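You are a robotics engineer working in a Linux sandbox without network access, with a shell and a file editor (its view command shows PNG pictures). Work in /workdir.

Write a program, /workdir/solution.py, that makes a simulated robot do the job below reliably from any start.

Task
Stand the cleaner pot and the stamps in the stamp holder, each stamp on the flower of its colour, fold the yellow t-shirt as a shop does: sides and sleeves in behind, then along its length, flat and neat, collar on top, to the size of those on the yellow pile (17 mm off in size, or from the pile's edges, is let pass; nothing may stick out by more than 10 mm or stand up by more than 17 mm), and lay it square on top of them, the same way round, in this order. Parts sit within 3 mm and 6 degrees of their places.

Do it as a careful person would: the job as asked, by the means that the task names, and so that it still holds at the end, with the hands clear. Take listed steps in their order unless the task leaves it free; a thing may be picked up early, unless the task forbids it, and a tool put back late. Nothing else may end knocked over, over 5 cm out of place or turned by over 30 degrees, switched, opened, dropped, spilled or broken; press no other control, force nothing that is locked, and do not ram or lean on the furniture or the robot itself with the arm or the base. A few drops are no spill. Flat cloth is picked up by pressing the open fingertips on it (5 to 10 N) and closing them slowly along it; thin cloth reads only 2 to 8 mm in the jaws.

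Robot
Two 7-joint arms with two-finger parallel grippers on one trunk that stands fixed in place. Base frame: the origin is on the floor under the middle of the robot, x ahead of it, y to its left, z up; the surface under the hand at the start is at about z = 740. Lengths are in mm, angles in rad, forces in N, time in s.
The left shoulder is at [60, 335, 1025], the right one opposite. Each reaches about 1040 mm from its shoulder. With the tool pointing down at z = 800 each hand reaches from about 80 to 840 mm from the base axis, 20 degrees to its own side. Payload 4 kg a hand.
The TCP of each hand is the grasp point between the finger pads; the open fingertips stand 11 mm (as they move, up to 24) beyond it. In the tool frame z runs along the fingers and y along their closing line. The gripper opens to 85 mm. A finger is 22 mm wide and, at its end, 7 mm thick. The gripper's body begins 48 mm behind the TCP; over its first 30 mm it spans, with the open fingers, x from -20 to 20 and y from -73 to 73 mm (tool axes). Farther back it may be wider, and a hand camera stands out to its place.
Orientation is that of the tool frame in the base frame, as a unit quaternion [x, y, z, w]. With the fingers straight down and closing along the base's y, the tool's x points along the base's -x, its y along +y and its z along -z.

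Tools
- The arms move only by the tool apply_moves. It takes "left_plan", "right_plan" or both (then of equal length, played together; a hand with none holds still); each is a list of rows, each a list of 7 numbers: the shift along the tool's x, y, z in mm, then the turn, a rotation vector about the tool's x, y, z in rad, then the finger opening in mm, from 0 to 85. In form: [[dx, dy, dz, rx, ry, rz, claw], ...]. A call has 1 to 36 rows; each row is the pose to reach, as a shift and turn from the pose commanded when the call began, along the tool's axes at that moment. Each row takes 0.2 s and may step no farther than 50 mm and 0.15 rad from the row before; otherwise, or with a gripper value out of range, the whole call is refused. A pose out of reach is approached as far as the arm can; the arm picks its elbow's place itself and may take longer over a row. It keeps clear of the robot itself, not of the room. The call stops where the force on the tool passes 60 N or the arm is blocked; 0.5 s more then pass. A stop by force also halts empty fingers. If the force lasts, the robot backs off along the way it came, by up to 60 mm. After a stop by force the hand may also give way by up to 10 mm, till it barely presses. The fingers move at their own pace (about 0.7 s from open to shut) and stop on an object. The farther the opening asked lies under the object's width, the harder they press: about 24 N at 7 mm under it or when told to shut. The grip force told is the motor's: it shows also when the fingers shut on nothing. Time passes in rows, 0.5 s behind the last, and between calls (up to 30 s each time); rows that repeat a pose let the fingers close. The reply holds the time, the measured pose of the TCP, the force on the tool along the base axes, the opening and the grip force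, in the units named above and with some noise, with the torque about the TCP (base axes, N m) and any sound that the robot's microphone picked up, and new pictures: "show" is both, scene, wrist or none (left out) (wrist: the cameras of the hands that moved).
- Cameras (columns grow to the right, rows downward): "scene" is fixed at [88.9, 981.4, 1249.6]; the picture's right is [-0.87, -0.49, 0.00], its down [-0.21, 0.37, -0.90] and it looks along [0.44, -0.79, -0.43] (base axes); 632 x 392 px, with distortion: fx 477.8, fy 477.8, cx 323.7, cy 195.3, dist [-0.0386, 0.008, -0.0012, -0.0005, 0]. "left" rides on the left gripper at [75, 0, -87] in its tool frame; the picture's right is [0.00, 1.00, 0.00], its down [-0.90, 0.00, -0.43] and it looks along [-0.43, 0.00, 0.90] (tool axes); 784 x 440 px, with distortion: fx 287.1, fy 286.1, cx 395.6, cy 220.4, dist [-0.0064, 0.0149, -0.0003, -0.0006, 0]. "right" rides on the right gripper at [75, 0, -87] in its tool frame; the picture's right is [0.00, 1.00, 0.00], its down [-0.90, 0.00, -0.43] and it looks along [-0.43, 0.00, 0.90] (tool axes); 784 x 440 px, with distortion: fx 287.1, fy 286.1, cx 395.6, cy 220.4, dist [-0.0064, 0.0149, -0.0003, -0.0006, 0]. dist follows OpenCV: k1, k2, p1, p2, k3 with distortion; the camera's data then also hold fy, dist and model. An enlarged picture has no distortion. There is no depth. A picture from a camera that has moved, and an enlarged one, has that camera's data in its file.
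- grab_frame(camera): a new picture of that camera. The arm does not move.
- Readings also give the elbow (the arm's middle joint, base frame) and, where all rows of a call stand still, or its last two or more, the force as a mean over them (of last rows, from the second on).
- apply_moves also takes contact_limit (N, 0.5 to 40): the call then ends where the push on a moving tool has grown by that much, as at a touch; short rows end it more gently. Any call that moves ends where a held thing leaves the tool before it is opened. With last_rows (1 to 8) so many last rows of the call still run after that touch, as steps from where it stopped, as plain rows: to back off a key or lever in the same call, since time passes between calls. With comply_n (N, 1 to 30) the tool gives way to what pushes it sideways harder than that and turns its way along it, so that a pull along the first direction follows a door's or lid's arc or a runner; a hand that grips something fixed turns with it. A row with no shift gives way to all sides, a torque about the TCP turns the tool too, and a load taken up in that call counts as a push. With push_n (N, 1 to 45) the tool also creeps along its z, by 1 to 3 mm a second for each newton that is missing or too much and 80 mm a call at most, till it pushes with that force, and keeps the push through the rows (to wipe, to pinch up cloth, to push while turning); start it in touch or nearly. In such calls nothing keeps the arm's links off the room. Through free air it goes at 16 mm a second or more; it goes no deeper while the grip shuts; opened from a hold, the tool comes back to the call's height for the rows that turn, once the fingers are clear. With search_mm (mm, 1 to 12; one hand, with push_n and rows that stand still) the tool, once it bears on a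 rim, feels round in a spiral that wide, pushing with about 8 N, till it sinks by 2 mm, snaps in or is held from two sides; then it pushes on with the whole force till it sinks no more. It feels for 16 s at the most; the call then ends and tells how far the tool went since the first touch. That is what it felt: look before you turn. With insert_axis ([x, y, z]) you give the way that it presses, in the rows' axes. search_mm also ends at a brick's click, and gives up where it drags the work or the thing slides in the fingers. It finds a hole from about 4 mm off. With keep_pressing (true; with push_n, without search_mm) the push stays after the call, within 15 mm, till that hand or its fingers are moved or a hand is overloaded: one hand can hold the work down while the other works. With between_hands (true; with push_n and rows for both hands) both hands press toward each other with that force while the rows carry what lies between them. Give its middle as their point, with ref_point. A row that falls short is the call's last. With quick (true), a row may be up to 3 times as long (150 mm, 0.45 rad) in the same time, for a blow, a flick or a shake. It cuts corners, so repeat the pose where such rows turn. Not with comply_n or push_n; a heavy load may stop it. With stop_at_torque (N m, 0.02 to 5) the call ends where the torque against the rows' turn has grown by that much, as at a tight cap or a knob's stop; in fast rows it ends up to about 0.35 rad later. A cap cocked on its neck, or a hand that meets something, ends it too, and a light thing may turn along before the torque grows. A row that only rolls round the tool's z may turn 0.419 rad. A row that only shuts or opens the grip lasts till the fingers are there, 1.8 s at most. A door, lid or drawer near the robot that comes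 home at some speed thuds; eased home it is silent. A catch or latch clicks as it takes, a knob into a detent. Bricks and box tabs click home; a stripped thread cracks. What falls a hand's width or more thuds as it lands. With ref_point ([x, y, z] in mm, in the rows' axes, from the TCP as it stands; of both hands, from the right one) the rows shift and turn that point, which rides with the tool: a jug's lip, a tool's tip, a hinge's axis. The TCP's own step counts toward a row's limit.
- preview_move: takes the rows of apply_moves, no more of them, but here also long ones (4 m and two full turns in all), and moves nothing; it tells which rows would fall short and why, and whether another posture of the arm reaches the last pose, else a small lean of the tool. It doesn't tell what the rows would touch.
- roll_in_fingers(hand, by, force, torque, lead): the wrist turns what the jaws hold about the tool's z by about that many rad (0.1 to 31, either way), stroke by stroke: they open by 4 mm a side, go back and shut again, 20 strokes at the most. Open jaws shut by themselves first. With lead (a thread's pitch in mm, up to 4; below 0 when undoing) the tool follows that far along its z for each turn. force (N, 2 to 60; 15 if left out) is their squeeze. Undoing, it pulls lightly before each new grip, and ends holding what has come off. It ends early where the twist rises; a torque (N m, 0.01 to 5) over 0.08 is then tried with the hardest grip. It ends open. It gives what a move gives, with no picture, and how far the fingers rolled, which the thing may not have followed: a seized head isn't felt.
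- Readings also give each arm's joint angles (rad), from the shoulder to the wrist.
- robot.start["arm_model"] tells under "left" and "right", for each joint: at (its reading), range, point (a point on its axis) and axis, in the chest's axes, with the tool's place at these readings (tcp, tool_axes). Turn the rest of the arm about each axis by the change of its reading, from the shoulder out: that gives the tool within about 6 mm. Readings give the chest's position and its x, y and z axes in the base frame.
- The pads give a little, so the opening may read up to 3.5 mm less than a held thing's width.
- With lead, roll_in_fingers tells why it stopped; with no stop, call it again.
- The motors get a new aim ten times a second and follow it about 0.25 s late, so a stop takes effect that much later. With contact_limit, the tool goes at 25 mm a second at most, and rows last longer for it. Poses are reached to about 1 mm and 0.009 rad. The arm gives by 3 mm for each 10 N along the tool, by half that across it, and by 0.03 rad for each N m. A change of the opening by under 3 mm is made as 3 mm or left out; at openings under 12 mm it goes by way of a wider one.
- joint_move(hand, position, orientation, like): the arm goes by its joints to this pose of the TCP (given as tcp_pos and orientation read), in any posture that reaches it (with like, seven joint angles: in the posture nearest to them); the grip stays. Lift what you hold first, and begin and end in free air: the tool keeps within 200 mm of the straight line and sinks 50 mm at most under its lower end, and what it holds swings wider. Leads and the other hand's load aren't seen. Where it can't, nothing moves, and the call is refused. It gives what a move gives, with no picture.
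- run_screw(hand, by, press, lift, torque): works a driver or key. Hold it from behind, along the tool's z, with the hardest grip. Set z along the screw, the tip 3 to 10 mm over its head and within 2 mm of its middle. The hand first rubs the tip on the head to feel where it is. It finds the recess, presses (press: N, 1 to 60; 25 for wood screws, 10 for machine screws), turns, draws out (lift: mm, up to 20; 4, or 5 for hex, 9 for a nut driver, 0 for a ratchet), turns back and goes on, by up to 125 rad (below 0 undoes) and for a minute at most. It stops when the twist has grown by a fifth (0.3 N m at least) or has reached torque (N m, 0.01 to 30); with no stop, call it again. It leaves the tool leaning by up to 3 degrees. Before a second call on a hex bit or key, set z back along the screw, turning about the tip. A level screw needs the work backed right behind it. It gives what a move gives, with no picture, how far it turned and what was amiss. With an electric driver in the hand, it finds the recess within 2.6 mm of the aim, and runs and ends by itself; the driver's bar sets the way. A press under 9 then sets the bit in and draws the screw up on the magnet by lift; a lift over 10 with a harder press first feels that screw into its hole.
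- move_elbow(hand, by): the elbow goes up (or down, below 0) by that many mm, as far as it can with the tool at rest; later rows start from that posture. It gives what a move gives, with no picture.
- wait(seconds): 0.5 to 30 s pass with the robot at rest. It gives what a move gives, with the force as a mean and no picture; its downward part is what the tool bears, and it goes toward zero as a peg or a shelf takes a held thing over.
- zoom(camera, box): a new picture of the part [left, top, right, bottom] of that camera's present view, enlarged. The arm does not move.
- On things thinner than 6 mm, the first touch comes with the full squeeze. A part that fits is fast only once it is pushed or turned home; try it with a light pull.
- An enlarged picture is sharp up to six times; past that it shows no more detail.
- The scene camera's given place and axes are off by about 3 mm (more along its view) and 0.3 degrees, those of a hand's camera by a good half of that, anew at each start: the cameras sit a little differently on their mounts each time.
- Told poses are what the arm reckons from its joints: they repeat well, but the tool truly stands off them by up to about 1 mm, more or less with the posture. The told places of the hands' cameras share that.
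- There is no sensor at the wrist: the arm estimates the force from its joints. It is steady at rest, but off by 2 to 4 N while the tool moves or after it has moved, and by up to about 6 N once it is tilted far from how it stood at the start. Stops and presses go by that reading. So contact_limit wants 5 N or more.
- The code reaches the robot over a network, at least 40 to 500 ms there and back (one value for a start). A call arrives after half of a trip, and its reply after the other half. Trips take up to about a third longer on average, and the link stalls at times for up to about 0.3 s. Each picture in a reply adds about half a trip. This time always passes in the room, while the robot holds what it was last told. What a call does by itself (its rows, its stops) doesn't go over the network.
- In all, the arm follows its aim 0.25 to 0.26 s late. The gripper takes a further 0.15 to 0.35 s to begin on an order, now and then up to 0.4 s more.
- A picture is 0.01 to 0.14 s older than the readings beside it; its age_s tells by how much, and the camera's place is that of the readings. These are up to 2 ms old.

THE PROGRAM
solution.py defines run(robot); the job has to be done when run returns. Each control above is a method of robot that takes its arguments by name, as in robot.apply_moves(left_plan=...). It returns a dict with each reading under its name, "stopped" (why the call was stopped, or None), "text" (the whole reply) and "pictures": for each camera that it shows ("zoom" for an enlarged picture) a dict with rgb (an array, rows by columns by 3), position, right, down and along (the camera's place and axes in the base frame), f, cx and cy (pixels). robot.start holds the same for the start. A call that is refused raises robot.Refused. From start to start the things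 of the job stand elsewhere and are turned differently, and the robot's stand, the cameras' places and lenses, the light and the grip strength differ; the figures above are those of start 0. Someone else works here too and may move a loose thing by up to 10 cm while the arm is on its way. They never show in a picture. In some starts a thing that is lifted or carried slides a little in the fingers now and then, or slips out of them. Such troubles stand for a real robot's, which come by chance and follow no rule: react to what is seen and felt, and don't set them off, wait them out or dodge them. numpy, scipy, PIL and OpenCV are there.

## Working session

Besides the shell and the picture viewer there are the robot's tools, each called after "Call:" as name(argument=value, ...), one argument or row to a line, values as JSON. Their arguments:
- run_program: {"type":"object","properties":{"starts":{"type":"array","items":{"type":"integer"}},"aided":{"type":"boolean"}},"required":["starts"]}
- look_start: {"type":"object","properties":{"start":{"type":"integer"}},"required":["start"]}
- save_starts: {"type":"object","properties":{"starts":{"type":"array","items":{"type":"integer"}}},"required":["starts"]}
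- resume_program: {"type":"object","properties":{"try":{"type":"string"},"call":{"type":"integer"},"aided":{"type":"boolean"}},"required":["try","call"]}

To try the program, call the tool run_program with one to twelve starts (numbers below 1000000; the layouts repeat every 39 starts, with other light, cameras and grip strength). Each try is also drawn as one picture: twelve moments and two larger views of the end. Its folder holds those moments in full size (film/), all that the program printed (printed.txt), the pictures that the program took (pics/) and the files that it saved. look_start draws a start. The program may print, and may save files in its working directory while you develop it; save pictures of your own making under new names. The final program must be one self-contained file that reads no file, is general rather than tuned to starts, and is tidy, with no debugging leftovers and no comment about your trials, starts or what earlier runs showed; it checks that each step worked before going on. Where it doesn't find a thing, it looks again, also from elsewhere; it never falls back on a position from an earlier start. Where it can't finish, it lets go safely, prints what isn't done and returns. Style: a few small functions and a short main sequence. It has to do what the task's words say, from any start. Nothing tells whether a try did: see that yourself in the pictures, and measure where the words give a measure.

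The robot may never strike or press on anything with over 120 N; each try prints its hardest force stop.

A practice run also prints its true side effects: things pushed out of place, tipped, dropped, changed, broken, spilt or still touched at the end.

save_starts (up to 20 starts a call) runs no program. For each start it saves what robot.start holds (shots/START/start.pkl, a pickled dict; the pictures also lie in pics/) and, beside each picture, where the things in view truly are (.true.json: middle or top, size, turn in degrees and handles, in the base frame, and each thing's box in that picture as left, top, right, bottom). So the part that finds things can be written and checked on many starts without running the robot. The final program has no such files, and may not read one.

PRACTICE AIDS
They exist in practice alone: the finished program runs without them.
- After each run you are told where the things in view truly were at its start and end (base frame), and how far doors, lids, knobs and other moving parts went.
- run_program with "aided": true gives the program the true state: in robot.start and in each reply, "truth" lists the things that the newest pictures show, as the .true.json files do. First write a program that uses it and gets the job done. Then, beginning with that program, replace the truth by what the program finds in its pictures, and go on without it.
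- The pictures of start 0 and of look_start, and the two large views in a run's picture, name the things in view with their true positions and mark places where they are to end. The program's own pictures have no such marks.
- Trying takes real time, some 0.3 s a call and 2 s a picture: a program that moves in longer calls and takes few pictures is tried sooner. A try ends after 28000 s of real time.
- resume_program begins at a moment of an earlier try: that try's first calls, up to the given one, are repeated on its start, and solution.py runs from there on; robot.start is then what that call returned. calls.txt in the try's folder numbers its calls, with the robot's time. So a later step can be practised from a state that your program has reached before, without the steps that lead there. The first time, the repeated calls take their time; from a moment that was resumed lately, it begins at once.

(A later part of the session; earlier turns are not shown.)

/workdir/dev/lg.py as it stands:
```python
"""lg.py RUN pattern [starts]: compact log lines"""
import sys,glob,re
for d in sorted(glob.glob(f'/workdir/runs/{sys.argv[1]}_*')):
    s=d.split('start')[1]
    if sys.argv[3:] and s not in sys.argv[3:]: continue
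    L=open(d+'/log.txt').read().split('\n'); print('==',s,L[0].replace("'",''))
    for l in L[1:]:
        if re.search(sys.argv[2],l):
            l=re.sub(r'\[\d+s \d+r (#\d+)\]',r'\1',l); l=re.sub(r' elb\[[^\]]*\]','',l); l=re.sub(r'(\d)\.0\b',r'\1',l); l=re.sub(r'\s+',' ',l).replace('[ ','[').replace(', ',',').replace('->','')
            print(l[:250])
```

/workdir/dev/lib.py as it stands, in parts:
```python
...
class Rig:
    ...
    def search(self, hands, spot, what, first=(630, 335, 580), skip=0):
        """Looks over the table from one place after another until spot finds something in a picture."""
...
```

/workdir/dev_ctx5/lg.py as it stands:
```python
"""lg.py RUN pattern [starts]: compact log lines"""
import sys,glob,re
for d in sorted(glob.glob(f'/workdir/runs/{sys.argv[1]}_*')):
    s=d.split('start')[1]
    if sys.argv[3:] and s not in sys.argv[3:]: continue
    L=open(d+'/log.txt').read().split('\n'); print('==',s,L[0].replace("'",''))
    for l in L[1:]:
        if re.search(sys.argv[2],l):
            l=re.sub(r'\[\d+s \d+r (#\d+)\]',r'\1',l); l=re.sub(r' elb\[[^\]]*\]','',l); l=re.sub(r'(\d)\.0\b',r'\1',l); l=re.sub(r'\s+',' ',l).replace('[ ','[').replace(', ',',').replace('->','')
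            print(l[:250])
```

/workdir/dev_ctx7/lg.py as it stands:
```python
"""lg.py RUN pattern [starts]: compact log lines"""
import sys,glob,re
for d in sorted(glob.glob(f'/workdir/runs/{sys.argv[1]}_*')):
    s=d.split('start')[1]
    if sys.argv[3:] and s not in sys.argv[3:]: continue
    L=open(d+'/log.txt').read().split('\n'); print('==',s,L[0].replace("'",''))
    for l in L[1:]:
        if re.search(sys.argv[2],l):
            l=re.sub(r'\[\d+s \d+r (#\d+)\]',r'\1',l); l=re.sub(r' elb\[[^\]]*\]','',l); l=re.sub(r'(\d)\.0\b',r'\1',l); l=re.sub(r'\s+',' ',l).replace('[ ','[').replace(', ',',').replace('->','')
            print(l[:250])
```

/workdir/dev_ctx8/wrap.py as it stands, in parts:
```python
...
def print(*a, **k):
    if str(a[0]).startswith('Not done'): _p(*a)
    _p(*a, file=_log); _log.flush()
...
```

Call:
run_program(
  starts=[2006,2012,2051,2090,2040,2055,2063,2045,2031,2039,2036,2029],
  aided=true,
)

```text
start 2006: the program ran to its end; ended at 488 s after 251 calls; force stops 0; side effects: none; picture: runs/038_start2006/film.png
truly, at the start (base frame, mm): red fabric stamp middle [468.0, 467.0, 764.0], turned 100.0 degrees; blue fabric stamp middle [408.0, 139.0, 764.0], turned -78.0 degrees; green fabric stamp middle [488.0, 201.0, 764.0], turned -80.0 degrees; purple fabric stamp middle [441.0, 398.0, 764.0], turned -72.0 degrees; pink fabric stamp middle [372.0, 222.0, 764.0], turned -92.0 degrees; orange fabric stamp middle [440.0, 314.0, 764.0], turned 96.0 degrees; cleaner pot middle [787.0, -431.0, 769.0], turned -119.0 degrees; yellow t-shirt middle [576.0, -99.0, 742.0], its own corners (two of the hem, then the upper outer ends) [[321.0, 29.0, 742.0], [373.0, -300.0, 742.0], [729.0, -330.0, 743.0],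 [650.0, 168.0, 743.0]], the middle of its top edge [776.0, -67.0, 742.0], 100% lying open; stamp holder middle [621.0, 300.0, 751.0], turned -90.0 degrees
truly, at the end (base frame, mm): red fabric stamp middle [555.0, 358.0, 777.0], turned 90.0 degrees; blue fabric stamp middle [556.0, 300.0, 777.0], turned -90.0 degrees; green fabric stamp middle [556.0, 241.0, 777.0], turned -90.0 degrees; purple fabric stamp middle [622.0, 358.0, 777.0], turned -90.0 degrees; pink fabric stamp middle [621.0, 300.0, 777.0], turned -90.0 degrees; orange fabric stamp middle [623.0, 242.0, 777.0], turned 90.0 degrees; cleaner pot middle [684.0, 300.0, 782.0], turned -55.0 degrees; yellow t-shirt middle [515.0, -502.0, 792.0], its own corners (two of the hem, then the upper outer ends) [[602.0, -483.0, 791.0], [593.0, -545.0, 791.0], [552.0, -466.0, 791.0], [554.0, -558.0, 795.0]], the middle of its top edge [629.0, -516.0, 783.0], 28% lying open; folded yellow t-shirt middle [519.0, -502.0, 771.0], turned -98.0 degrees; folded yellow t-shirt middle [516.0, -516.0, 750.0], turned -100.0 degrees; stamp holder middle [621.0, 300.0, 751.0], turned -90.0 degrees

start 2012: the program ran to its end; ended at 543 s after 308 calls; force stops 0; side effects: none; picture: runs/038_start2012/film.png
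truly, at the start (base frame, mm): red fabric stamp middle [536.0, 365.0, 764.0], turned -82.0 degrees; blue fabric stamp middle [565.0, 87.0, 764.0], turned -121.0 degrees; green fabric stamp middle [599.0, 184.0, 764.0], turned -78.0 degrees; purple fabric stamp middle [540.0, 254.0, 764.0], turned -110.0 degrees; pink fabric stamp middle [502.0, 136.0, 764.0], turned -56.0 degrees; orange fabric stamp middle [620.0, 302.0, 764.0], turned -112.0 degrees; cleaner pot middle [769.0, -400.0, 769.0], turned -130.0 degrees; yellow t-shirt middle [726.0, -149.0, 742.0], its own corners (two of the hem, then the upper outer ends) [[471.0, -21.0, 742.0], [523.0, -350.0, 742.0], [879.0, -380.0, 743.0], [800.0, 118.0, 743.0]], the middle of its top edge [926.0, -117.0, 742.0], 100% lying open; stamp holder middle [771.0, 250.0, 751.0], turned -90.0 degrees
truly, at the end (base frame, mm): red fabric stamp middle [706.0, 308.0, 777.0], turned -90.0 degrees; blue fabric stamp middle [705.0, 250.0, 777.0], turned -90.0 degrees; green fabric stamp middle [706.0, 192.0, 777.0], turned -90.0 degrees; purple fabric stamp middle [772.0, 307.0, 777.0], turned -90.0 degrees; pink fabric stamp middle [771.0, 250.0, 777.0], turned -90.0 degrees; orange fabric stamp middle [773.0, 192.0, 777.0], turned -91.0 degrees; cleaner pot middle [835.0, 250.0, 782.0], turned 170.0 degrees; yellow t-shirt middle [645.0, -575.0, 792.0], its own corners (two of the hem, then the upper outer ends) [[713.0, -509.0, 783.0], [726.0, -584.0, 790.0], [650.0, -530.0, 793.0], [696.0, -604.0, 797.0]], the middle of its top edge [757.0, -554.0, 783.0], 29% lying open; folded yellow t-shirt middle [656.0, -569.0, 771.0], turned -75.0 degrees; folded yellow t-shirt middle [658.0, -571.0, 750.0], turned -77.0 degrees

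start 2051: the program ran to its end; ended at 525 s after 227 calls; force stops 0; side effects: none; picture: runs/038_start2051/film.png
truly, at the start (base frame, mm): red fabric stamp middle [536.0, 365.0, 764.0], turned -83.0 degrees; blue fabric stamp middle [565.0, 86.0, 764.0], turned -121.0 degrees; green fabric stamp middle [600.0, 184.0, 764.0], turned -78.0 degrees; purple fabric stamp middle [540.0, 253.0, 764.0], turned -110.0 degrees; pink fabric stamp middle [502.0, 136.0, 764.0], turned -56.0 degrees; orange fabric stamp middle [621.0, 302.0, 764.0], turned -112.0 degrees; cleaner pot middle [769.0, -400.0, 769.0], turned -130.0 degrees; yellow t-shirt middle [726.0, -149.0, 742.0], its own corners (two of the hem, then the upper outer ends) [[471.0, -21.0, 742.0], [523.0, -350.0, 742.0], [879.0, -381.0, 743.0], [800.0, 118.0, 743.0]], the middle of its top edge [926.0, -118.0, 742.0], 100% lying open; stamp holder middle [771.0, 250.0, 751.0], turned -90.0 degrees
truly, at the end (base frame, mm): red fabric stamp middle [705.0, 308.0, 777.0], turned -90.0 degrees; blue fabric stamp middle [706.0, 251.0, 777.0], turned -90.0 degrees; green fabric stamp middle [705.0, 191.0, 777.0], turned -90.0 degrees; purple fabric stamp middle [771.0, 307.0, 777.0], turned -90.0 degrees; pink fabric stamp middle [772.0, 251.0, 777.0], turned -90.0 degrees; orange fabric stamp middle [772.0, 193.0, 777.0], turned -90.0 degrees; cleaner pot middle [833.0, 249.0, 782.0], turned -66.0 degrees; yellow t-shirt middle [605.0, -140.0, 745.0], its own corners (two of the hem, then the upper outer ends) [[494.0, 99.0, 746.0], [740.0, 63.0, 742.0], [803.0, -260.0, 745.0], [606.0, -241.0, 748.0]], the middle of its top edge [561.0, -334.0, 742.0], 81% lying open; folded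 yellow t-shirt middle [656.0, -569.0, 771.0], turned -75.0 degrees; folded yellow t-shirt middle [658.0, -571.0, 750.0], turned -77.0 degrees
Not done: fold the t-shirt, lay it on the pile, check the stamp holder (the t-shirt's sides are not folded neatly)

start 2090: the program ran to its end; ended at 559 s after 254 calls; force stops 0; side effects: none; picture: runs/038_start2090/film.png
truly, at the start (base frame, mm): red fabric stamp middle [536.0, 365.0, 764.0], turned -83.0 degrees; blue fabric stamp middle [565.0, 86.0, 764.0], turned -121.0 degrees; green fabric stamp middle [600.0, 184.0, 764.0], turned -78.0 degrees; purple fabric stamp middle [540.0, 253.0, 764.0], turned -110.0 degrees; pink fabric stamp middle [502.0, 136.0, 764.0], turned -56.0 degrees; orange fabric stamp middle [621.0, 302.0, 764.0], turned -112.0 degrees; cleaner pot middle [769.0, -400.0, 769.0], turned -130.0 degrees; yellow t-shirt middle [726.0, -149.0, 742.0], its own corners (two of the hem, then the upper outer ends) [[471.0, -21.0, 742.0], [523.0, -350.0, 742.0], [879.0, -381.0, 743.0], [800.0, 118.0, 743.0]], the middle of its top edge [926.0, -118.0, 742.0], 100% lying open
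truly, at the end (base frame, mm): red fabric stamp middle [705.0, 308.0, 777.0], turned -90.0 degrees; blue fabric stamp middle [707.0, 249.0, 777.0], turned -90.0 degrees; green fabric stamp middle [705.0, 193.0, 777.0], turned -90.0 degrees; purple fabric stamp middle [772.0, 308.0, 777.0], turned -90.0 degrees; pink fabric stamp middle [771.0, 250.0, 777.0], turned -90.0 degrees; orange fabric stamp middle [771.0, 191.0, 777.0], turned -90.0 degrees; cleaner pot middle [833.0, 250.0, 782.0], turned -66.0 degrees; yellow t-shirt middle [643.0, -580.0, 792.0], its own corners (two of the hem, then the upper outer ends) [[699.0, -513.0, 788.0], [718.0, -597.0, 791.0], [677.0, -534.0, 786.0], [696.0, -626.0, 796.0]], the middle of its top edge [745.0, -553.0, 783.0], 30% lying open; folded yellow t-shirt middle [656.0, -569.0, 771.0], turned -75.0 degrees; folded yellow t-shirt middle [658.0, -571.0, 750.0], turned -77.0 degrees

start 2040: the program ran to its end; ended at 730 s after 331 calls; force stops 0; side effects: none; picture: runs/038_start2040/film.png
truly, at the start (base frame, mm): red fabric stamp middle [464.0, 371.0, 764.0], turned -66.0 degrees; blue fabric stamp middle [610.0, 96.0, 764.0], turned -108.0 degrees; green fabric stamp middle [456.0, 277.0, 764.0], turned 168.0 degrees; purple fabric stamp middle [537.0, 344.0, 764.0], turned -127.0 degrees; pink fabric stamp middle [545.0, 129.0, 764.0], turned 82.0 degrees; orange fabric stamp middle [472.0, 121.0, 764.0], turned -124.0 degrees; cleaner pot middle [908.0, -477.0, 769.0], turned -176.0 degrees; yellow t-shirt middle [676.0, -149.0, 742.0], its own corners (two of the hem, then the upper outer ends) [[421.0, -21.0, 742.0], [473.0, -350.0, 742.0], [829.0, -380.0, 743.0], [750.0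, 118.0, 743.0]], the middle of its top edge [876.0, -117.0, 742.0], 100% lying open; stamp holder middle [721.0, 250.0, 751.0], turned -90.0 degrees
truly, at the end (base frame, mm): red fabric stamp middle [656.0, 309.0, 777.0], turned -90.0 degrees; blue fabric stamp middle [655.0, 251.0, 777.0], turned -90.0 degrees; green fabric stamp middle [656.0, 193.0, 777.0], turned 89.0 degrees; purple fabric stamp middle [721.0, 309.0, 777.0], turned -90.0 degrees; pink fabric stamp middle [721.0, 251.0, 777.0], turned 90.0 degrees; orange fabric stamp middle [720.0, 193.0, 777.0], turned -90.0 degrees; cleaner pot middle [782.0, 251.0, 782.0], turned -128.0 degrees; yellow t-shirt middle [606.0, -569.0, 793.0], its own corners (two of the hem, then the upper outer ends) [[680.0, -502.0, 796.0], [697.0, -572.0, 791.0], [608.0, -521.0, 790.0], [668.0, -591.0, 795.0]], the middle of its top edge [710.0, -531.0, 783.0], 28% lying open; folded yellow t-shirt middle [612.0, -565.0, 771.0], turned -68.0 degrees; folded yellow t-shirt middle [615.0, -572.0, 750.0], turned -71.0 degrees

start 2055: the program ran to its end; ended at 507 s after 247 calls; force stops 0; side effects: none; picture: runs/038_start2055/film.png
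truly, at the start (base frame, mm): red fabric stamp middle [409.0, 368.0, 764.0], turned -95.0 degrees; blue fabric stamp middle [593.0, 109.0, 764.0], turned -2.0 degrees; green fabric stamp middle [410.0, 286.0, 764.0], turned 148.0 degrees; purple fabric stamp middle [594.0, 399.0, 764.0], turned -85.0 degrees; pink fabric stamp middle [398.0, 151.0, 764.0], turned -22.0 degrees; orange fabric stamp middle [533.0, 261.0, 764.0], turned -65.0 degrees; cleaner pot middle [865.0, -454.0, 769.0], turned 108.0 degrees; yellow t-shirt middle [626.0, -149.0, 742.0], its own corners (two of the hem, then the upper outer ends) [[371.0, -21.0, 742.0], [423.0, -350.0, 742.0], [779.0, -381.0, 743.0], [700.0, 118.0, 743.0]], the middle of its top edge [826.0, -117.0, 742.0], 100% lying open; stamp holder middle [671.0, 250.0, 751.0], turned -90.0 degrees; leaflet middle [911.0, 282.0, 873.0], turned -96.0 degrees
truly, at the end (base frame, mm): red fabric stamp middle [606.0, 308.0, 777.0], turned -90.0 degrees; blue fabric stamp middle [607.0, 250.0, 777.0], turned -90.0 degrees; green fabric stamp middle [605.0, 192.0, 777.0], turned 90.0 degrees; purple fabric stamp middle [671.0, 308.0, 777.0], turned -90.0 degrees; pink fabric stamp middle [672.0, 250.0, 777.0], turned -90.0 degrees; orange fabric stamp middle [672.0, 192.0, 777.0], turned -90.0 degrees; cleaner pot middle [733.0, 250.0, 782.0], turned -129.0 degrees; yellow t-shirt middle [566.0, -553.0, 793.0], its own corners (two of the hem, then the upper outer ends) [[653.0, -547.0, 786.0], [627.0, -607.0, 792.0], [576.0, -525.0, 791.0], [602.0, -606.0, 800.0]], the middle of its top edge [678.0, -596.0, 783.0], 28% lying open; folded yellow t-shirt middle [572.0, -552.0, 771.0], turned -108.0 degrees; folded yellow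 t-shirt middle [566.0, -559.0, 750.0], turned -111.0 degrees

start 2063: the program ran to its end; ended at 584 s after 260 calls; force stops 0; side effects: none; picture: runs/038_start2063/film.png
truly, at the start (base frame, mm): red fabric stamp middle [410.0, 354.0, 764.0], turned -103.0 degrees; blue fabric stamp middle [418.0, 78.0, 764.0], turned -108.0 degrees; green fabric stamp middle [523.0, 180.0, 764.0], turned -25.0 degrees; purple fabric stamp middle [484.0, 320.0, 764.0], turned -63.0 degrees; pink fabric stamp middle [422.0, 177.0, 764.0], turned -81.0 degrees; orange fabric stamp middle [527.0, 241.0, 764.0], turned -99.0 degrees; cleaner pot middle [881.0, -429.0, 769.0], turned 101.0 degrees; yellow t-shirt middle [626.0, -149.0, 742.0], its own corners (two of the hem, then the upper outer ends) [[371.0, -21.0, 742.0], [423.0, -350.0, 742.0], [779.0, -381.0, 743.0], [700.0, 118.0, 743.0]], the middle of its top edge [826.0, -117.0, 742.0], 100% lying open; stamp holder middle [671.0, 250.0, 751.0], turned -90.0 degrees
truly, at the end (base frame, mm): red fabric stamp middle [604.0, 308.0, 777.0], turned -90.0 degrees; blue fabric stamp middle [604.0, 250.0, 777.0], turned -90.0 degrees; green fabric stamp middle [604.0, 191.0, 777.0], turned -90.0 degrees; purple fabric stamp middle [670.0, 308.0, 777.0], turned -90.0 degrees; pink fabric stamp middle [670.0, 249.0, 777.0], turned -90.0 degrees; orange fabric stamp middle [670.0, 193.0, 777.0], turned -90.0 degrees; cleaner pot middle [732.0, 250.0, 782.0], turned -179.0 degrees; yellow t-shirt middle [555.0, -600.0, 793.0], its own corners (two of the hem, then the upper outer ends) [[624.0, -528.0, 789.0], [643.0, -594.0, 794.0], [570.0, -553.0, 790.0], [613.0, -623.0, 798.0]], the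 middle of its top edge [655.0, -553.0, 783.0], 29% lying open

start 2045: the program ran to its end; ended at 480 s after 251 calls; force stops 0; side effects: none; picture: runs/038_start2045/film.png
truly, at the start (base frame, mm): red fabric stamp middle [468.0, 467.0, 764.0], turned 100.0 degrees; blue fabric stamp middle [408.0, 139.0, 764.0], turned -78.0 degrees; green fabric stamp middle [488.0, 201.0, 764.0], turned -80.0 degrees; purple fabric stamp middle [441.0, 398.0, 764.0], turned -72.0 degrees; pink fabric stamp middle [372.0, 222.0, 764.0], turned -92.0 degrees; orange fabric stamp middle [440.0, 314.0, 764.0], turned 96.0 degrees; cleaner pot middle [787.0, -431.0, 769.0], turned -119.0 degrees; yellow t-shirt middle [576.0, -99.0, 742.0], its own corners (two of the hem, then the upper outer ends) [[321.0, 29.0, 742.0], [373.0, -300.0, 742.0], [729.0, -330.0, 743.0], [650.0, 168.0, 743.0]], the middle of its top edge [776.0, -67.0, 742.0], 100% lying open; stamp holder middle [621.0, 300.0, 751.0], turned -90.0 degrees; folded yellow t-shirt middle [519.0, -502.0, 771.0], turned -98.0 degrees; leaflet middle [915.0, 292.0, 873.0], turned -97.0 degrees
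truly, at the end (base frame, mm): red fabric stamp middle [555.0, 359.0, 777.0], turned 90.0 degrees; blue fabric stamp middle [556.0, 301.0, 777.0], turned -90.0 degrees; green fabric stamp middle [555.0, 242.0, 777.0], turned -90.0 degrees; purple fabric stamp middle [622.0, 358.0, 777.0], turned -90.0 degrees; pink fabric stamp middle [622.0, 300.0, 777.0], turned -90.0 degrees; orange fabric stamp middle [621.0, 243.0, 777.0], turned 90.0 degrees; cleaner pot middle [684.0, 301.0, 782.0], turned 6.0 degrees; yellow t-shirt middle [517.0, -504.0, 793.0], its own corners (two of the hem, then the upper outer ends) [[606.0, -467.0, 788.0], [589.0, -535.0, 789.0], [551.0, -466.0, 789.0], [562.0, -551.0, 795.0]], the middle of its top edge [629.0, -528.0, 783.0], 29% lying open; folded yellow t-shirt middle [519.0, -502.0, 771.0], turned -98.0 degrees; folded yellow t-shirt middle [516.0, -516.0, 750.0], turned -100.0 degrees; stamp holder middle [621.0, 300.0, 751.0], turned -90.0 degrees

start 2031: the program ran to its end; ended at 541 s after 251 calls; force stops 0; side effects: none; picture: runs/038_start2031/film.png
truly, at the start (base frame, mm): red fabric stamp middle [386.0, 388.0, 764.0], turned -47.0 degrees; blue fabric stamp middle [375.0, 150.0, 764.0], turned -99.0 degrees; green fabric stamp middle [383.0, 327.0, 764.0], turned -172.0 degrees; purple fabric stamp middle [469.0, 428.0, 764.0], turned -92.0 degrees; pink fabric stamp middle [495.0, 108.0, 764.0], turned -91.0 degrees; orange fabric stamp middle [398.0, 213.0, 764.0], turned -67.0 degrees; cleaner pot middle [784.0, -455.0, 769.0], turned -42.0 degrees; yellow t-shirt middle [576.0, -99.0, 742.0], its own corners (two of the hem, then the upper outer ends) [[321.0, 29.0, 742.0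], [373.0, -300.0, 742.0], [729.0, -330.0, 743.0], [650.0, 168.0, 743.0]], the middle of its top edge [776.0, -67.0, 742.0], 100% lying open; stamp holder middle [621.0, 300.0, 751.0], turned -90.0 degrees
truly, at the end (base frame, mm): red fabric stamp middle [555.0, 358.0, 777.0], turned -90.0 degrees; blue fabric stamp middle [555.0, 299.0, 777.0], turned -90.0 degrees; green fabric stamp middle [556.0, 241.0, 777.0], turned -90.0 degrees; purple fabric stamp middle [621.0, 357.0, 777.0], turned -90.0 degrees; pink fabric stamp middle [622.0, 300.0, 777.0], turned -90.0 degrees; orange fabric stamp middle [622.0, 241.0, 777.0], turned -90.0 degrees; cleaner pot middle [683.0, 299.0, 782.0], turned 90.0 degrees; yellow t-shirt middle [492.0, -544.0, 792.0], its own corners (two of the hem, then the upper outer ends) [[552.0, -478.0, 788.0], [572.0, -536.0, 791.0], [481.0, -501.0, 790.0], [561.0, -565.0, 795.0]], the middle of its top edge [608.0, -507.0, 783.0], 29% lying open; folded yellow t-shirt middle [495.0, -541.0, 771.0], turned -67.0 degrees; folded yellow t-shirt middle [497.0, -550.0, 750.0], turned -69.0 degrees; stamp holder middle [621.0, 299.0, 751.0], turned -90.0 degrees

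start 2039: the program ran to its end; ended at 629 s after 308 calls; force stops 0; side effects: none; picture: runs/038_start2039/film.png
truly, at the start (base frame, mm): red fabric stamp middle [349.0, 375.0, 764.0], turned -81.0 degrees; blue fabric stamp middle [471.0, 157.0, 764.0], turned -85.0 degrees; green fabric stamp middle [455.0, 217.0, 764.0], turned -21.0 degrees; purple fabric stamp middle [525.0, 432.0, 764.0], turned -116.0 degrees; pink fabric stamp middle [360.0, 231.0, 764.0], turned -72.0 degrees; orange fabric stamp middle [427.0, 297.0, 764.0], turned -138.0 degrees; cleaner pot middle [694.0, -467.0, 769.0], turned 31.0 degrees; yellow t-shirt middle [576.0, -99.0, 742.0], its own corners (two of the hem, then the upper outer ends) [[321.0, 29.0, 742.0], [373.0, -300.0, 742.0], [729.0, -330.0, 743.0], [650.0, 168.0, 743.0]], the middle of its top edge [776.0, -67.0, 742.0], 100% lying open; stamp holder middle [621.0, 300.0, 751.0], turned -90.0 degrees; folded yellow t-shirt middle [499.0, -545.0, 771.0], turned -112.0 degrees; leaflet middle [898.0, 305.0, 873.0], turned -98.0 degrees; folded yellow t-shirt middle [493.0, -548.0, 750.0], turned -115.0 degrees
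truly, at the end (base frame, mm): red fabric stamp middle [556.0, 359.0, 777.0], turned -90.0 degrees; blue fabric stamp middle [555.0, 300.0, 777.0], turned -90.0 degrees; green fabric stamp middle [556.0, 242.0, 777.0], turned -90.0 degrees; purple fabric stamp middle [621.0, 358.0, 777.0], turned -90.0 degrees; pink fabric stamp middle [622.0, 301.0, 777.0], turned -90.0 degrees; orange fabric stamp middle [622.0, 242.0, 777.0], turned -90.0 degrees; cleaner pot middle [683.0, 300.0, 782.0], turned -131.0 degrees; yellow t-shirt middle [493.0, -545.0, 793.0], its own corners (two of the hem, then the upper outer ends) [[606.0, -550.0, 787.0], [563.0, -609.0, 791.0], [460.0, -524.0, 794.0], [509.0, -599.0, 800.0]], the middle of its top edge [595.0, -587.0, 783.0], 28% lying open; folded yellow t-shirt middle [499.0, -545.0, 771.0], turned -112.0 degrees; folded yellow t-shirt middle [493.0, -548.0, 750.0], turned -115.0 degrees; stamp holder middle [621.0, 300.0, 751.0], turned -90.0 degrees

start 2036: the program ran to its end; ended at 574 s after 305 calls; force stops 0; side effects: none; picture: runs/038_start2036/film.png
truly, at the start (base frame, mm): red fabric stamp middle [445.0, 577.0, 764.0], turned -95.0 degrees; blue fabric stamp middle [391.0, 245.0, 764.0], turned -133.0 degrees; green fabric stamp middle [346.0, 413.0, 764.0], turned -51.0 degrees; purple fabric stamp middle [433.0, 495.0, 764.0], turned -89.0 degrees; pink fabric stamp middle [393.0, 314.0, 764.0], turned -69.0 degrees; orange fabric stamp middle [326.0, 301.0, 764.0], turned -8.0 degrees; cleaner pot middle [791.0, -247.0, 769.0], turned -76.0 degrees; yellow t-shirt middle [526.0, 1.0, 742.0], its own corners (two of the hem, then the upper outer ends) [[271.0, 129.0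, 742.0], [323.0, -200.0, 742.0], [679.0, -230.0, 743.0], [600.0, 268.0, 743.0]], the middle of its top edge [726.0, 33.0, 742.0], 100% lying open; stamp holder middle [571.0, 400.0, 751.0], turned -90.0 degrees; folded yellow t-shirt middle [415.0, -313.0, 771.0], turned -89.0 degrees; folded yellow t-shirt middle [414.0, -322.0, 750.0], turned -92.0 degrees; leaflet middle [839.0, 390.0, 873.0], turned -89.0 degrees
truly, at the end (base frame, mm): red fabric stamp middle [506.0, 458.0, 777.0], turned -90.0 degrees; blue fabric stamp middle [505.0, 400.0, 777.0], turned -90.0 degrees; green fabric stamp middle [505.0, 342.0, 777.0], turned -90.0 degrees; purple fabric stamp middle [572.0, 458.0, 777.0], turned -90.0 degrees; pink fabric stamp middle [571.0, 400.0, 777.0], turned -90.0 degrees; orange fabric stamp middle [572.0, 342.0, 777.0], turned -90.0 degrees; cleaner pot middle [634.0, 401.0, 782.0], turned 8.0 degrees; yellow t-shirt middle [409.0, -314.0, 792.0], its own corners (two of the hem, then the upper outer ends) [[494.0, -282.0, 791.0], [501.0, -372.0, 791.0], [432.0, -286.0, 789.0], [460.0, -353.0, 798.0]], the middle of its top edge [522.0, -306.0, 783.0], 28% lying open; stamp holder middle [571.0, 400.0, 751.0], turned -90.0 degrees; folded yellow t-shirt middle [415.0, -313.0, 771.0], turned -89.0 degrees; folded yellow t-shirt middle [414.0, -322.0, 750.0], turned -92.0 degrees

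start 2029: the program ran to its end; ended at 503 s after 260 calls; force stops 0; side effects: none; picture: runs/038_start2029/film.png
truly, at the start (base frame, mm): red fabric stamp middle [552.0, 621.0, 764.0], turned -97.0 degrees; blue fabric stamp middle [535.0, 309.0, 764.0], turned -13.0 degrees; green fabric stamp middle [416.0, 479.0, 764.0], turned 108.0 degrees; purple fabric stamp middle [510.0, 553.0, 764.0], turned 53.0 degrees; pink fabric stamp middle [425.0, 325.0, 764.0], turned -80.0 degrees; orange fabric stamp middle [439.0, 386.0, 764.0], turned -85.0 degrees; cleaner pot middle [807.0, -294.0, 769.0], turned 95.0 degrees; yellow t-shirt middle [626.0, 51.0, 742.0], its own corners (two of the hem, then the upper outer ends) [[371.0, 179.0, 742.0], [423.0, -150.0, 742.0], [779.0, -181.0, 743.0], [700.0, 318.0, 743.0]], the middle of its top edge [826.0, 83.0, 742.0], 100% lying open; stamp holder middle [671.0, 450.0, 751.0], turned -90.0 degrees
truly, at the end (base frame, mm): red fabric stamp middle [605.0, 508.0, 777.0], turned -90.0 degrees; blue fabric stamp middle [605.0, 449.0, 777.0], turned -90.0 degrees; green fabric stamp middle [607.0, 393.0, 777.0], turned 90.0 degrees; purple fabric stamp middle [671.0, 509.0, 777.0], turned 89.0 degrees; pink fabric stamp middle [671.0, 451.0, 777.0], turned -90.0 degrees; orange fabric stamp middle [671.0, 393.0, 777.0], turned -90.0 degrees; cleaner pot middle [733.0, 450.0, 782.0], turned 148.0 degrees; yellow t-shirt middle [555.0, -301.0, 792.0], its own corners (two of the hem, then the upper outer ends) [[650.0, -288.0, 792.0], [628.0, -360.0, 791.0], [579.0, -270.0, 786.0], [580.0, -358.0, 795.0]], the middle of its top edge [662.0, -339.0, 783.0], 29% lying open; folded yellow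 t-shirt middle [558.0, -306.0, 771.0], turned -108.0 degrees; stamp holder middle [671.0, 450.0, 751.0], turned -90.0 degrees; folded yellow t-shirt middle [553.0, -312.0, 750.0], turned -111.0 degrees
```

```bash
cd /workdir; python3 dev/lg.py 038 'lies_flat|is_strip|lay_again|lies_square' | tr -s ' ' | sed -E 's/\[[0-9]+s [0-9]+r #[0-9]+\] //' | tr '\n' ';' | cut -c1-2200; echo; grep -E "measure|holds|lies_flat|!!|find_shirt" runs/038_start2051/log.txt | tr -s ' ' | cut -c1-270 | tail -24
```

```text
== 2006 layout 17 {};#175 lies_flat True ;#183 is_strip True ;#247 lies_square True ;== 2012 layout 23 {};#237 lies_flat True ;#245 is_strip True ;#304 lies_square True ;== 2029 layout 1 {};#184 lies_flat True ;#192 is_strip True ;#256 lies_square True ;== 2031 layout 3 {};#175 lies_flat True ;#183 is_strip True ;#247 lies_square True ;== 2036 layout 8 {};#229 lies_flat True ;#237 is_strip True ;#301 lies_square True ;== 2039 layout 11 {};#232 lies_flat True ;#240 is_strip True ;#304 lies_square True ;== 2040 layout 12 {};#261 lies_flat True ;#269 is_strip True ;#327 lies_square True ;== 2045 layout 17 {};#175 lies_flat True ;#183 is_strip True ;#247 lies_square True ;== 2051 layout 23 {};#185 lies_flat True ;#193 is_strip False ;#199 lay_again None ;#202 lies_flat False ;#208 lay_again None ;#211 lies_flat False ;#217 lay_again None ;#220 lies_flat False ;#226 lay_again None ;== 2055 layout 27 {};#175 lies_flat True ;#183 is_strip True ;#243 lies_square True ;== 2063 layout 35 {};#191 lies_flat True ;#199 is_strip True ;#256 lies_square True ;== 2090 layout 23 {};#175 lies_flat True ;#183 is_strip True ;#250 lies_square True ;

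[320s 372r #176] find_shirt -> P(498.4,-189.2,740,9.5) 
[339s 481r #179] holds -> True l aim[ 27.6 4.6 189.5 38. ] got[ 1.4 -1.2 7.2] w4.5 elb[ 294 86 1274] r aim[ 28.6 4.8 189.5 38. ] got[ 0.8 -1.1 7.4] w4.5 elb[ 455 -217 1111]
[363s 617r #185] measure -> Cloth P(580.0,107.8,740,-90.0) area 115664 u 10..439 v 25:-108..148 117:-105..149 210:-106..149 302:-106..216 394:-105..169 ends -74:10..440 0:9..433 74:9..430 [764.0]
[363s 617r #185] lies_flat -> True 
[375s 659r #188] holds -> True l aim[ 0. 0. 90. 36.] got[-15.6 0.3 1.9] w3.2 elb[ 457 264 1145] r aim[ 6.3 22.1 254. 36. ] got[-15.9 4.4 6.2] w1.6 elb[ 459 -448 1088]
[390s 721r #193] measure -> Cloth P(550.6,105.4,740,-81.2) area 91918 u 0..438 v 15:-88..90 110:-99..89 204:-111..87 298:-122..140 393:-127..123 ends -74:-4..423 0:4..445 74:11..419 [767.0]
[402s 770r #196] holds -> True l aim[ 0. 0. 92.1 40. ] got[19.5 -0.6 3.9] w4.0 elb[ 379 262 1290] r aim[ 0. 0. 92.1 40. ] got[19.8 1.4 3. ] w4.5 elb[ 343 -363 1334]
[425s 920r #202] measure -> Cloth P(580.0,107.8,740,-90.0) area 115508 u 5..440 v 20:-102..101 114:-102..167 208:-107..153 301:-111..199 395:-114..176 ends -74:2..429 0:14..440 74:24..429 [777.0]
[425s 920r #202] lies_flat -> False 
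[437s 979r #205] holds -> True l aim[ 0. -0. 87.7 40. ] got[20.4 -2.4 2. ] w4.0 elb[ 373 255 1295] r aim[ 0. -0. 87.7 40. ] got[20.3 -0.5 3. ] w4.0 elb[ 336 -347 1341]
[461s 1113r #211] measure -> Cloth P(580.0,107.8,740,-90.0) area 115185 u 9..444 v 24:-105..65 118:-106..167 212:-108..155 305:-111..197 399:-115..173 ends -74:7..436 0:20..444 74:33..434 [772.0]
[461s 1113r #211] lies_flat -> False 
[473s 1163r #214] holds -> True l aim[ 0. -0. 87.6 40. ] got[19.8 -1.8 1.9] w4.5 elb[ 362 233 1300] r aim[ 0. -0. 87.6 40. ] got[20.3 -0.4 2.9] w3.5 elb[ 336 -348 1340]
[495s 1288r #220] measure -> Cloth P(580.0,107.8,740,-90.0) area 119345 u 5..441 v 20:-129..66 114:-117..173 208:-116..156 302:-114..200 396:-115..160 ends -74:8..436 0:17..440 74:28..431 [771.0]
[495s 1288r #220] lies_flat -> False 
[507s 1342r #223] holds -> True l aim[ 0. 0. 91.8 40. ] got[19.5 -0.4 2. ] w3.5 elb[ 336 211 1320] r aim[ 0. 0. 91.8 40. ] got[19.5 0.8 3.3] w4.0 elb[ 335 -338 1342]
```

```bash
cd /workdir; cat dev/show.py | head -20; python3 dev/show.py 3 420 038_start2051:measure
```

```text
"""show.py cols w RUN_START:n,n,.. | RUN:tagsuffix[k]  [crop=l,t,r,b]"""
exec(open('/workdir/dev/tv.py').read())
items=[]; crop=None
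for a in sys.argv[3:]:
    if a.startswith('crop='): crop=[int(v) for v in a[5:].split(',')]; continue
    pat,what=a.split(':'); pat=pat.replace('_','_start') if '_' in pat else pat+'_*'
    by={}
    for d,r in recs(pat): by.setdefault(d,[]).append(r)
    for d,R in by.items():
        for w in what.split(','):
            if w.isdigit(): rs=[r for r in R if r['n']==int(w)]
            else:
                tag,k=(w.split('@')+[None])[:2]; rs=[r for r in R if r['tag'].endswith(tag)]
                if k is not None: rs=rs[int(k):][:1]
            for r in rs:
                im=r['cam']['rgb']
                if crop and 'dist' in r['cam']: im=im[crop[1]:crop[3],crop[0]:crop[2]]
                items.append((f"{d.split('start')[1]} #{r['n']} {r['tag'].split('/')[-1]}",im))
w=int(sys.argv[2]); sheet(items,int(sys.argv[1]),w,crop and w*(crop[3]-crop[1])//(crop[2]-crop[0]))Traceback (most recent call last):
  File "/workdir/dev/show.py", line 19, in <module>
    w=int(sys.argv[2]); sheet(items,int(sys.argv[1]),w,crop and w*(crop[3]-crop[1])//(crop[2]-crop[0]))
                        ~~~~~^^^^^^^^^^^^^^^^^^^^^^^^^^^^^^^^^^^^^^^^^^^^^^^^^^^^^^^^^^^^^^^^^^^^^^^^^^
  File "<string>", line 30, in sheet
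    return _nx.concatenate(arrs, 0, dtype=dtype, casting=casting)
           ~~~~~~~~~~~~~~~^^^^^^^^^^^^^^^^^^^^^^^^^^^^^^^^^^^^^^^
ValueError: need at least one array to concatenate
```

View /workdir/viz/s.png

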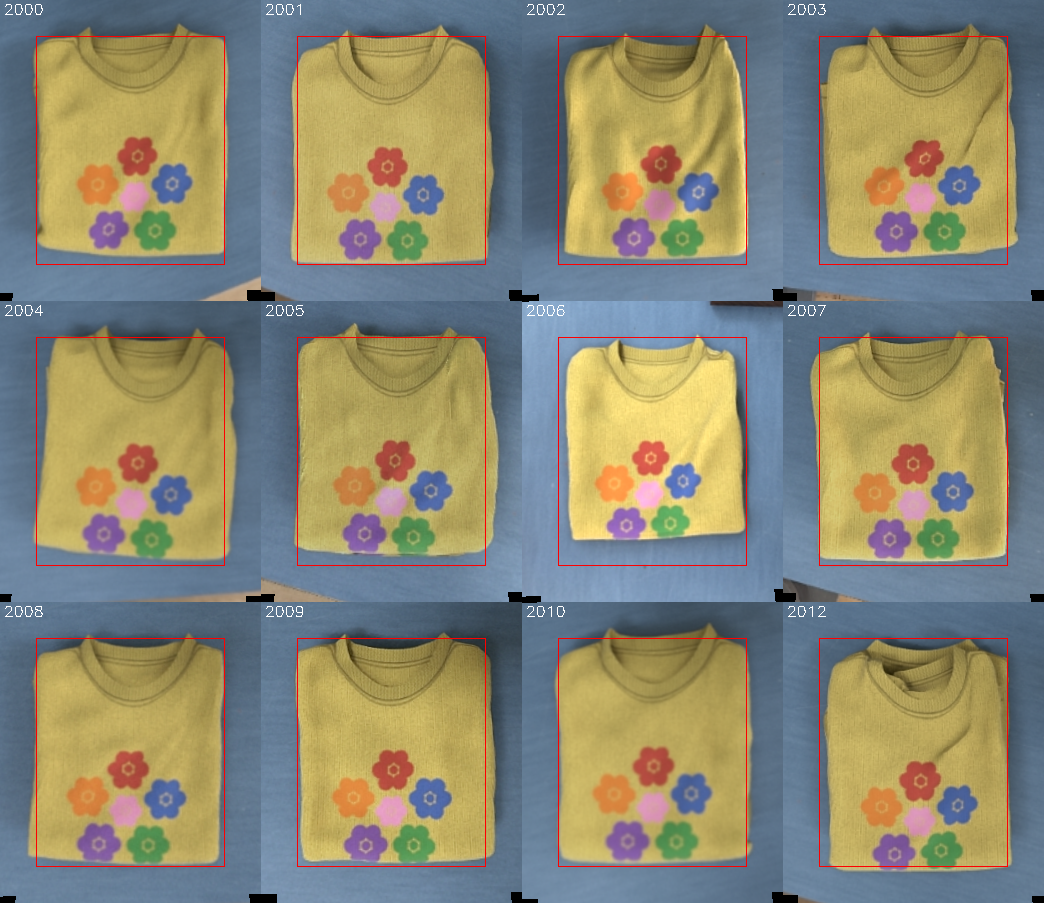

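```bash
cd /workdir; python3 dev/show.py 3 420 038_2051:measure crop=160,0,620,300; python3 dev/lg.py 038 'holds' | grep -E "==|r aim\[.* 2[45][0-9]\.[0-9]? +36" | tr -s ' ' | sed -E 's/ elb\[[^]]*\]//g' | cut -c1-170
```

```text
== 2006 layout 17 {}
#178 holds True l aim[0. 0. 90. 36.] got[-15.5 -1.3 1.4] w2.9 r aim[0. 0. 254. 36.] got[-15.7 5.5 2.3] w2.9
== 2012 layout 23 {}
#240 holds True l aim[-0. -6. 90. 36.] got[-15.7 -0.2 3. ] w2.8 r aim[6.3 22.1 254. 36. ] got[-15.9 5.4 5.8] w2.1
== 2029 layout 1 {}
#187 holds True l aim[0. 0. 90. 36.] got[-15.5 -0.7 2.6] w3.3 r aim[0. 0. 254. 36.] got[-16.2 4.6 1.7] w3
== 2031 layout 3 {}
#178 holds True l aim[0. 0. 90. 36.] got[-16.4 -0.3 2.2] w4 r aim[0. 0. 254. 36.] got[-14.7 4.6 2.5] w3.7
== 2036 layout 8 {}
#232 holds True l aim[0. 0. 90. 36.] got[-16.8 0.2 1.4] w3 r aim[0. 0. 254. 36.] got[-14.8 4.7 1.9] w3.7
== 2039 layout 11 {}
#235 holds True l aim[0. 0. 90. 36.] got[-14.8 -0.3 2.1] w3.2 r aim[0. 0. 254. 36.] got[-14.9 5.3 1.6] w2.9
== 2040 layout 12 {}
#264 holds True l aim[0. 0. 90. 36.] got[-15.7 -0.1 2.3] w3.7 r aim[0. 0. 254. 36.] got[-14.7 3.8 1.5] w3.7
== 2045 layout 17 {}
#178 holds True l aim[0. 0. 90. 36.] got[-16.9 0. 2.4] w3 r aim[0. 0. 254. 36.] got[-15.5 5.1 2. ] w3
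== 2051 layout 23 {}
#188 holds True l aim[0. 0. 90. 36.] got[-15.6 0.3 1.9] w3.2 r aim[6.3 22.1 254. 36. ] got[-15.9 4.4 6.2] w1.6
== 2055 layout 27 {}
#178 holds True l aim[0. 0. 90. 36.] got[-15.8 0.1 2.2] w2.7 r aim[0. 0. 254. 36.] got[-14.9 5. 2.2] w3.5
== 2063 layout 35 {}
#194 holds True l aim[0. 0. 90. 36.] got[-15.6 -0.5 2.5] w2.8 r aim[0. 0. 254. 36.] got[-15.7 5. 1.3] w2.4
== 2090 layout 23 {}
#178 holds True l aim[-0. -5. 90. 36.] got[-15.6 -0.6 3.1] w2.8 r aim[4.4 15.4 254. 36. ] got[-15.7 3.8 4.8] w1.9
```

View /workdir/viz/s.png

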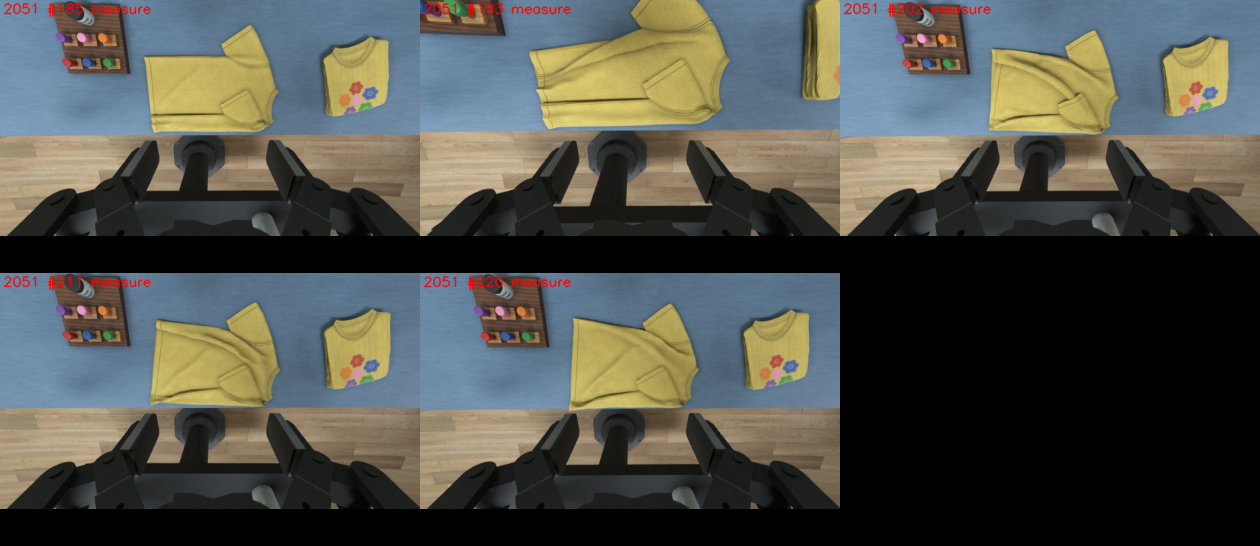

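```bash
cd /workdir; python3 - <<'E'
import glob,re,collections
W=collections.defaultdict(list); n=0
for f in sorted(glob.glob('runs/0[23]*/log.txt')):
    L=open(f).read().split('\n'); seq=[]
    for i,l in enumerate(L):
        m=re.search(r'\] (lies_flat|is_strip|lay_again)\s+-> (\w+)',l)
        if m: seq.append(m[1][:4]+m[2][0])
        if ' holds ' in l and re.search(r'r aim\[[^\]]* 2[45]\d\.\d? +36',l):
            ws=[float(x) for x in re.findall(r' w([\d.]+)',l)]; t=[float(x) for x in re.search(r'r aim\[([^\]]*)\]',l)[1].split()]
            nxt=next((x for x in L[i:] if 'is_strip' in x or 'lies_flat' in x),''); fo=next((x for x in L[i:] if ' follow ' in x),'')
            W[round((t[0]**2+t[1]**2)**.5/5)*5].append((ws[1],'True' in nxt and 'is_strip' in nxt,re.findall(r' w([\d.]+)',fo)))
    if seq: n+=1
    if seq and seq!=['liesT','is_sT']: print(f[5:-8],L[0][:10],' '.join(seq))
print(n)
for k,v in sorted(W.items()): print(k,len(v),'w',sorted(x[0] for x in v)[:8],'fail',[x for x in v if not x[1]][:6])
E
```

```text
024_start335 layout 23  liesT liesT is_sT
025_start374 layout 23  liesT is_sF lay_N liesT is_sF lay_N liesT is_sT
025_start382 layout 31  liesF lay_N liesF lay_N liesF lay_N liesF lay_N
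038_start2051 layout 23  liesT is_sF lay_N liesF lay_N liesF lay_N liesF lay_N
78
0 54 w [1.9, 2.3, 2.3, 2.4, 2.4, 2.7, 2.7, 2.7] fail []
5 8 w [2.4, 2.4, 2.8, 2.9, 3.0, 3.0, 3.6, 3.6] fail []
10 6 w [1.5, 2.0, 2.4, 2.8, 2.8, 2.9] fail []
15 2 w [1.9, 2.2] fail []
20 2 w [2.3, 2.9] fail [(2.9, False, ['3.2', '3.2'])]
25 4 w [1.6, 2.1, 2.4, 2.9] fail [(1.6, False, ['2.9', '0.0'])]
30 4 w [0.4, 1.6, 1.6, 2.0] fail [(0.4, False, ['2.4', '2.4']), (2.0, False, ['2.9', '2.0'])]
```

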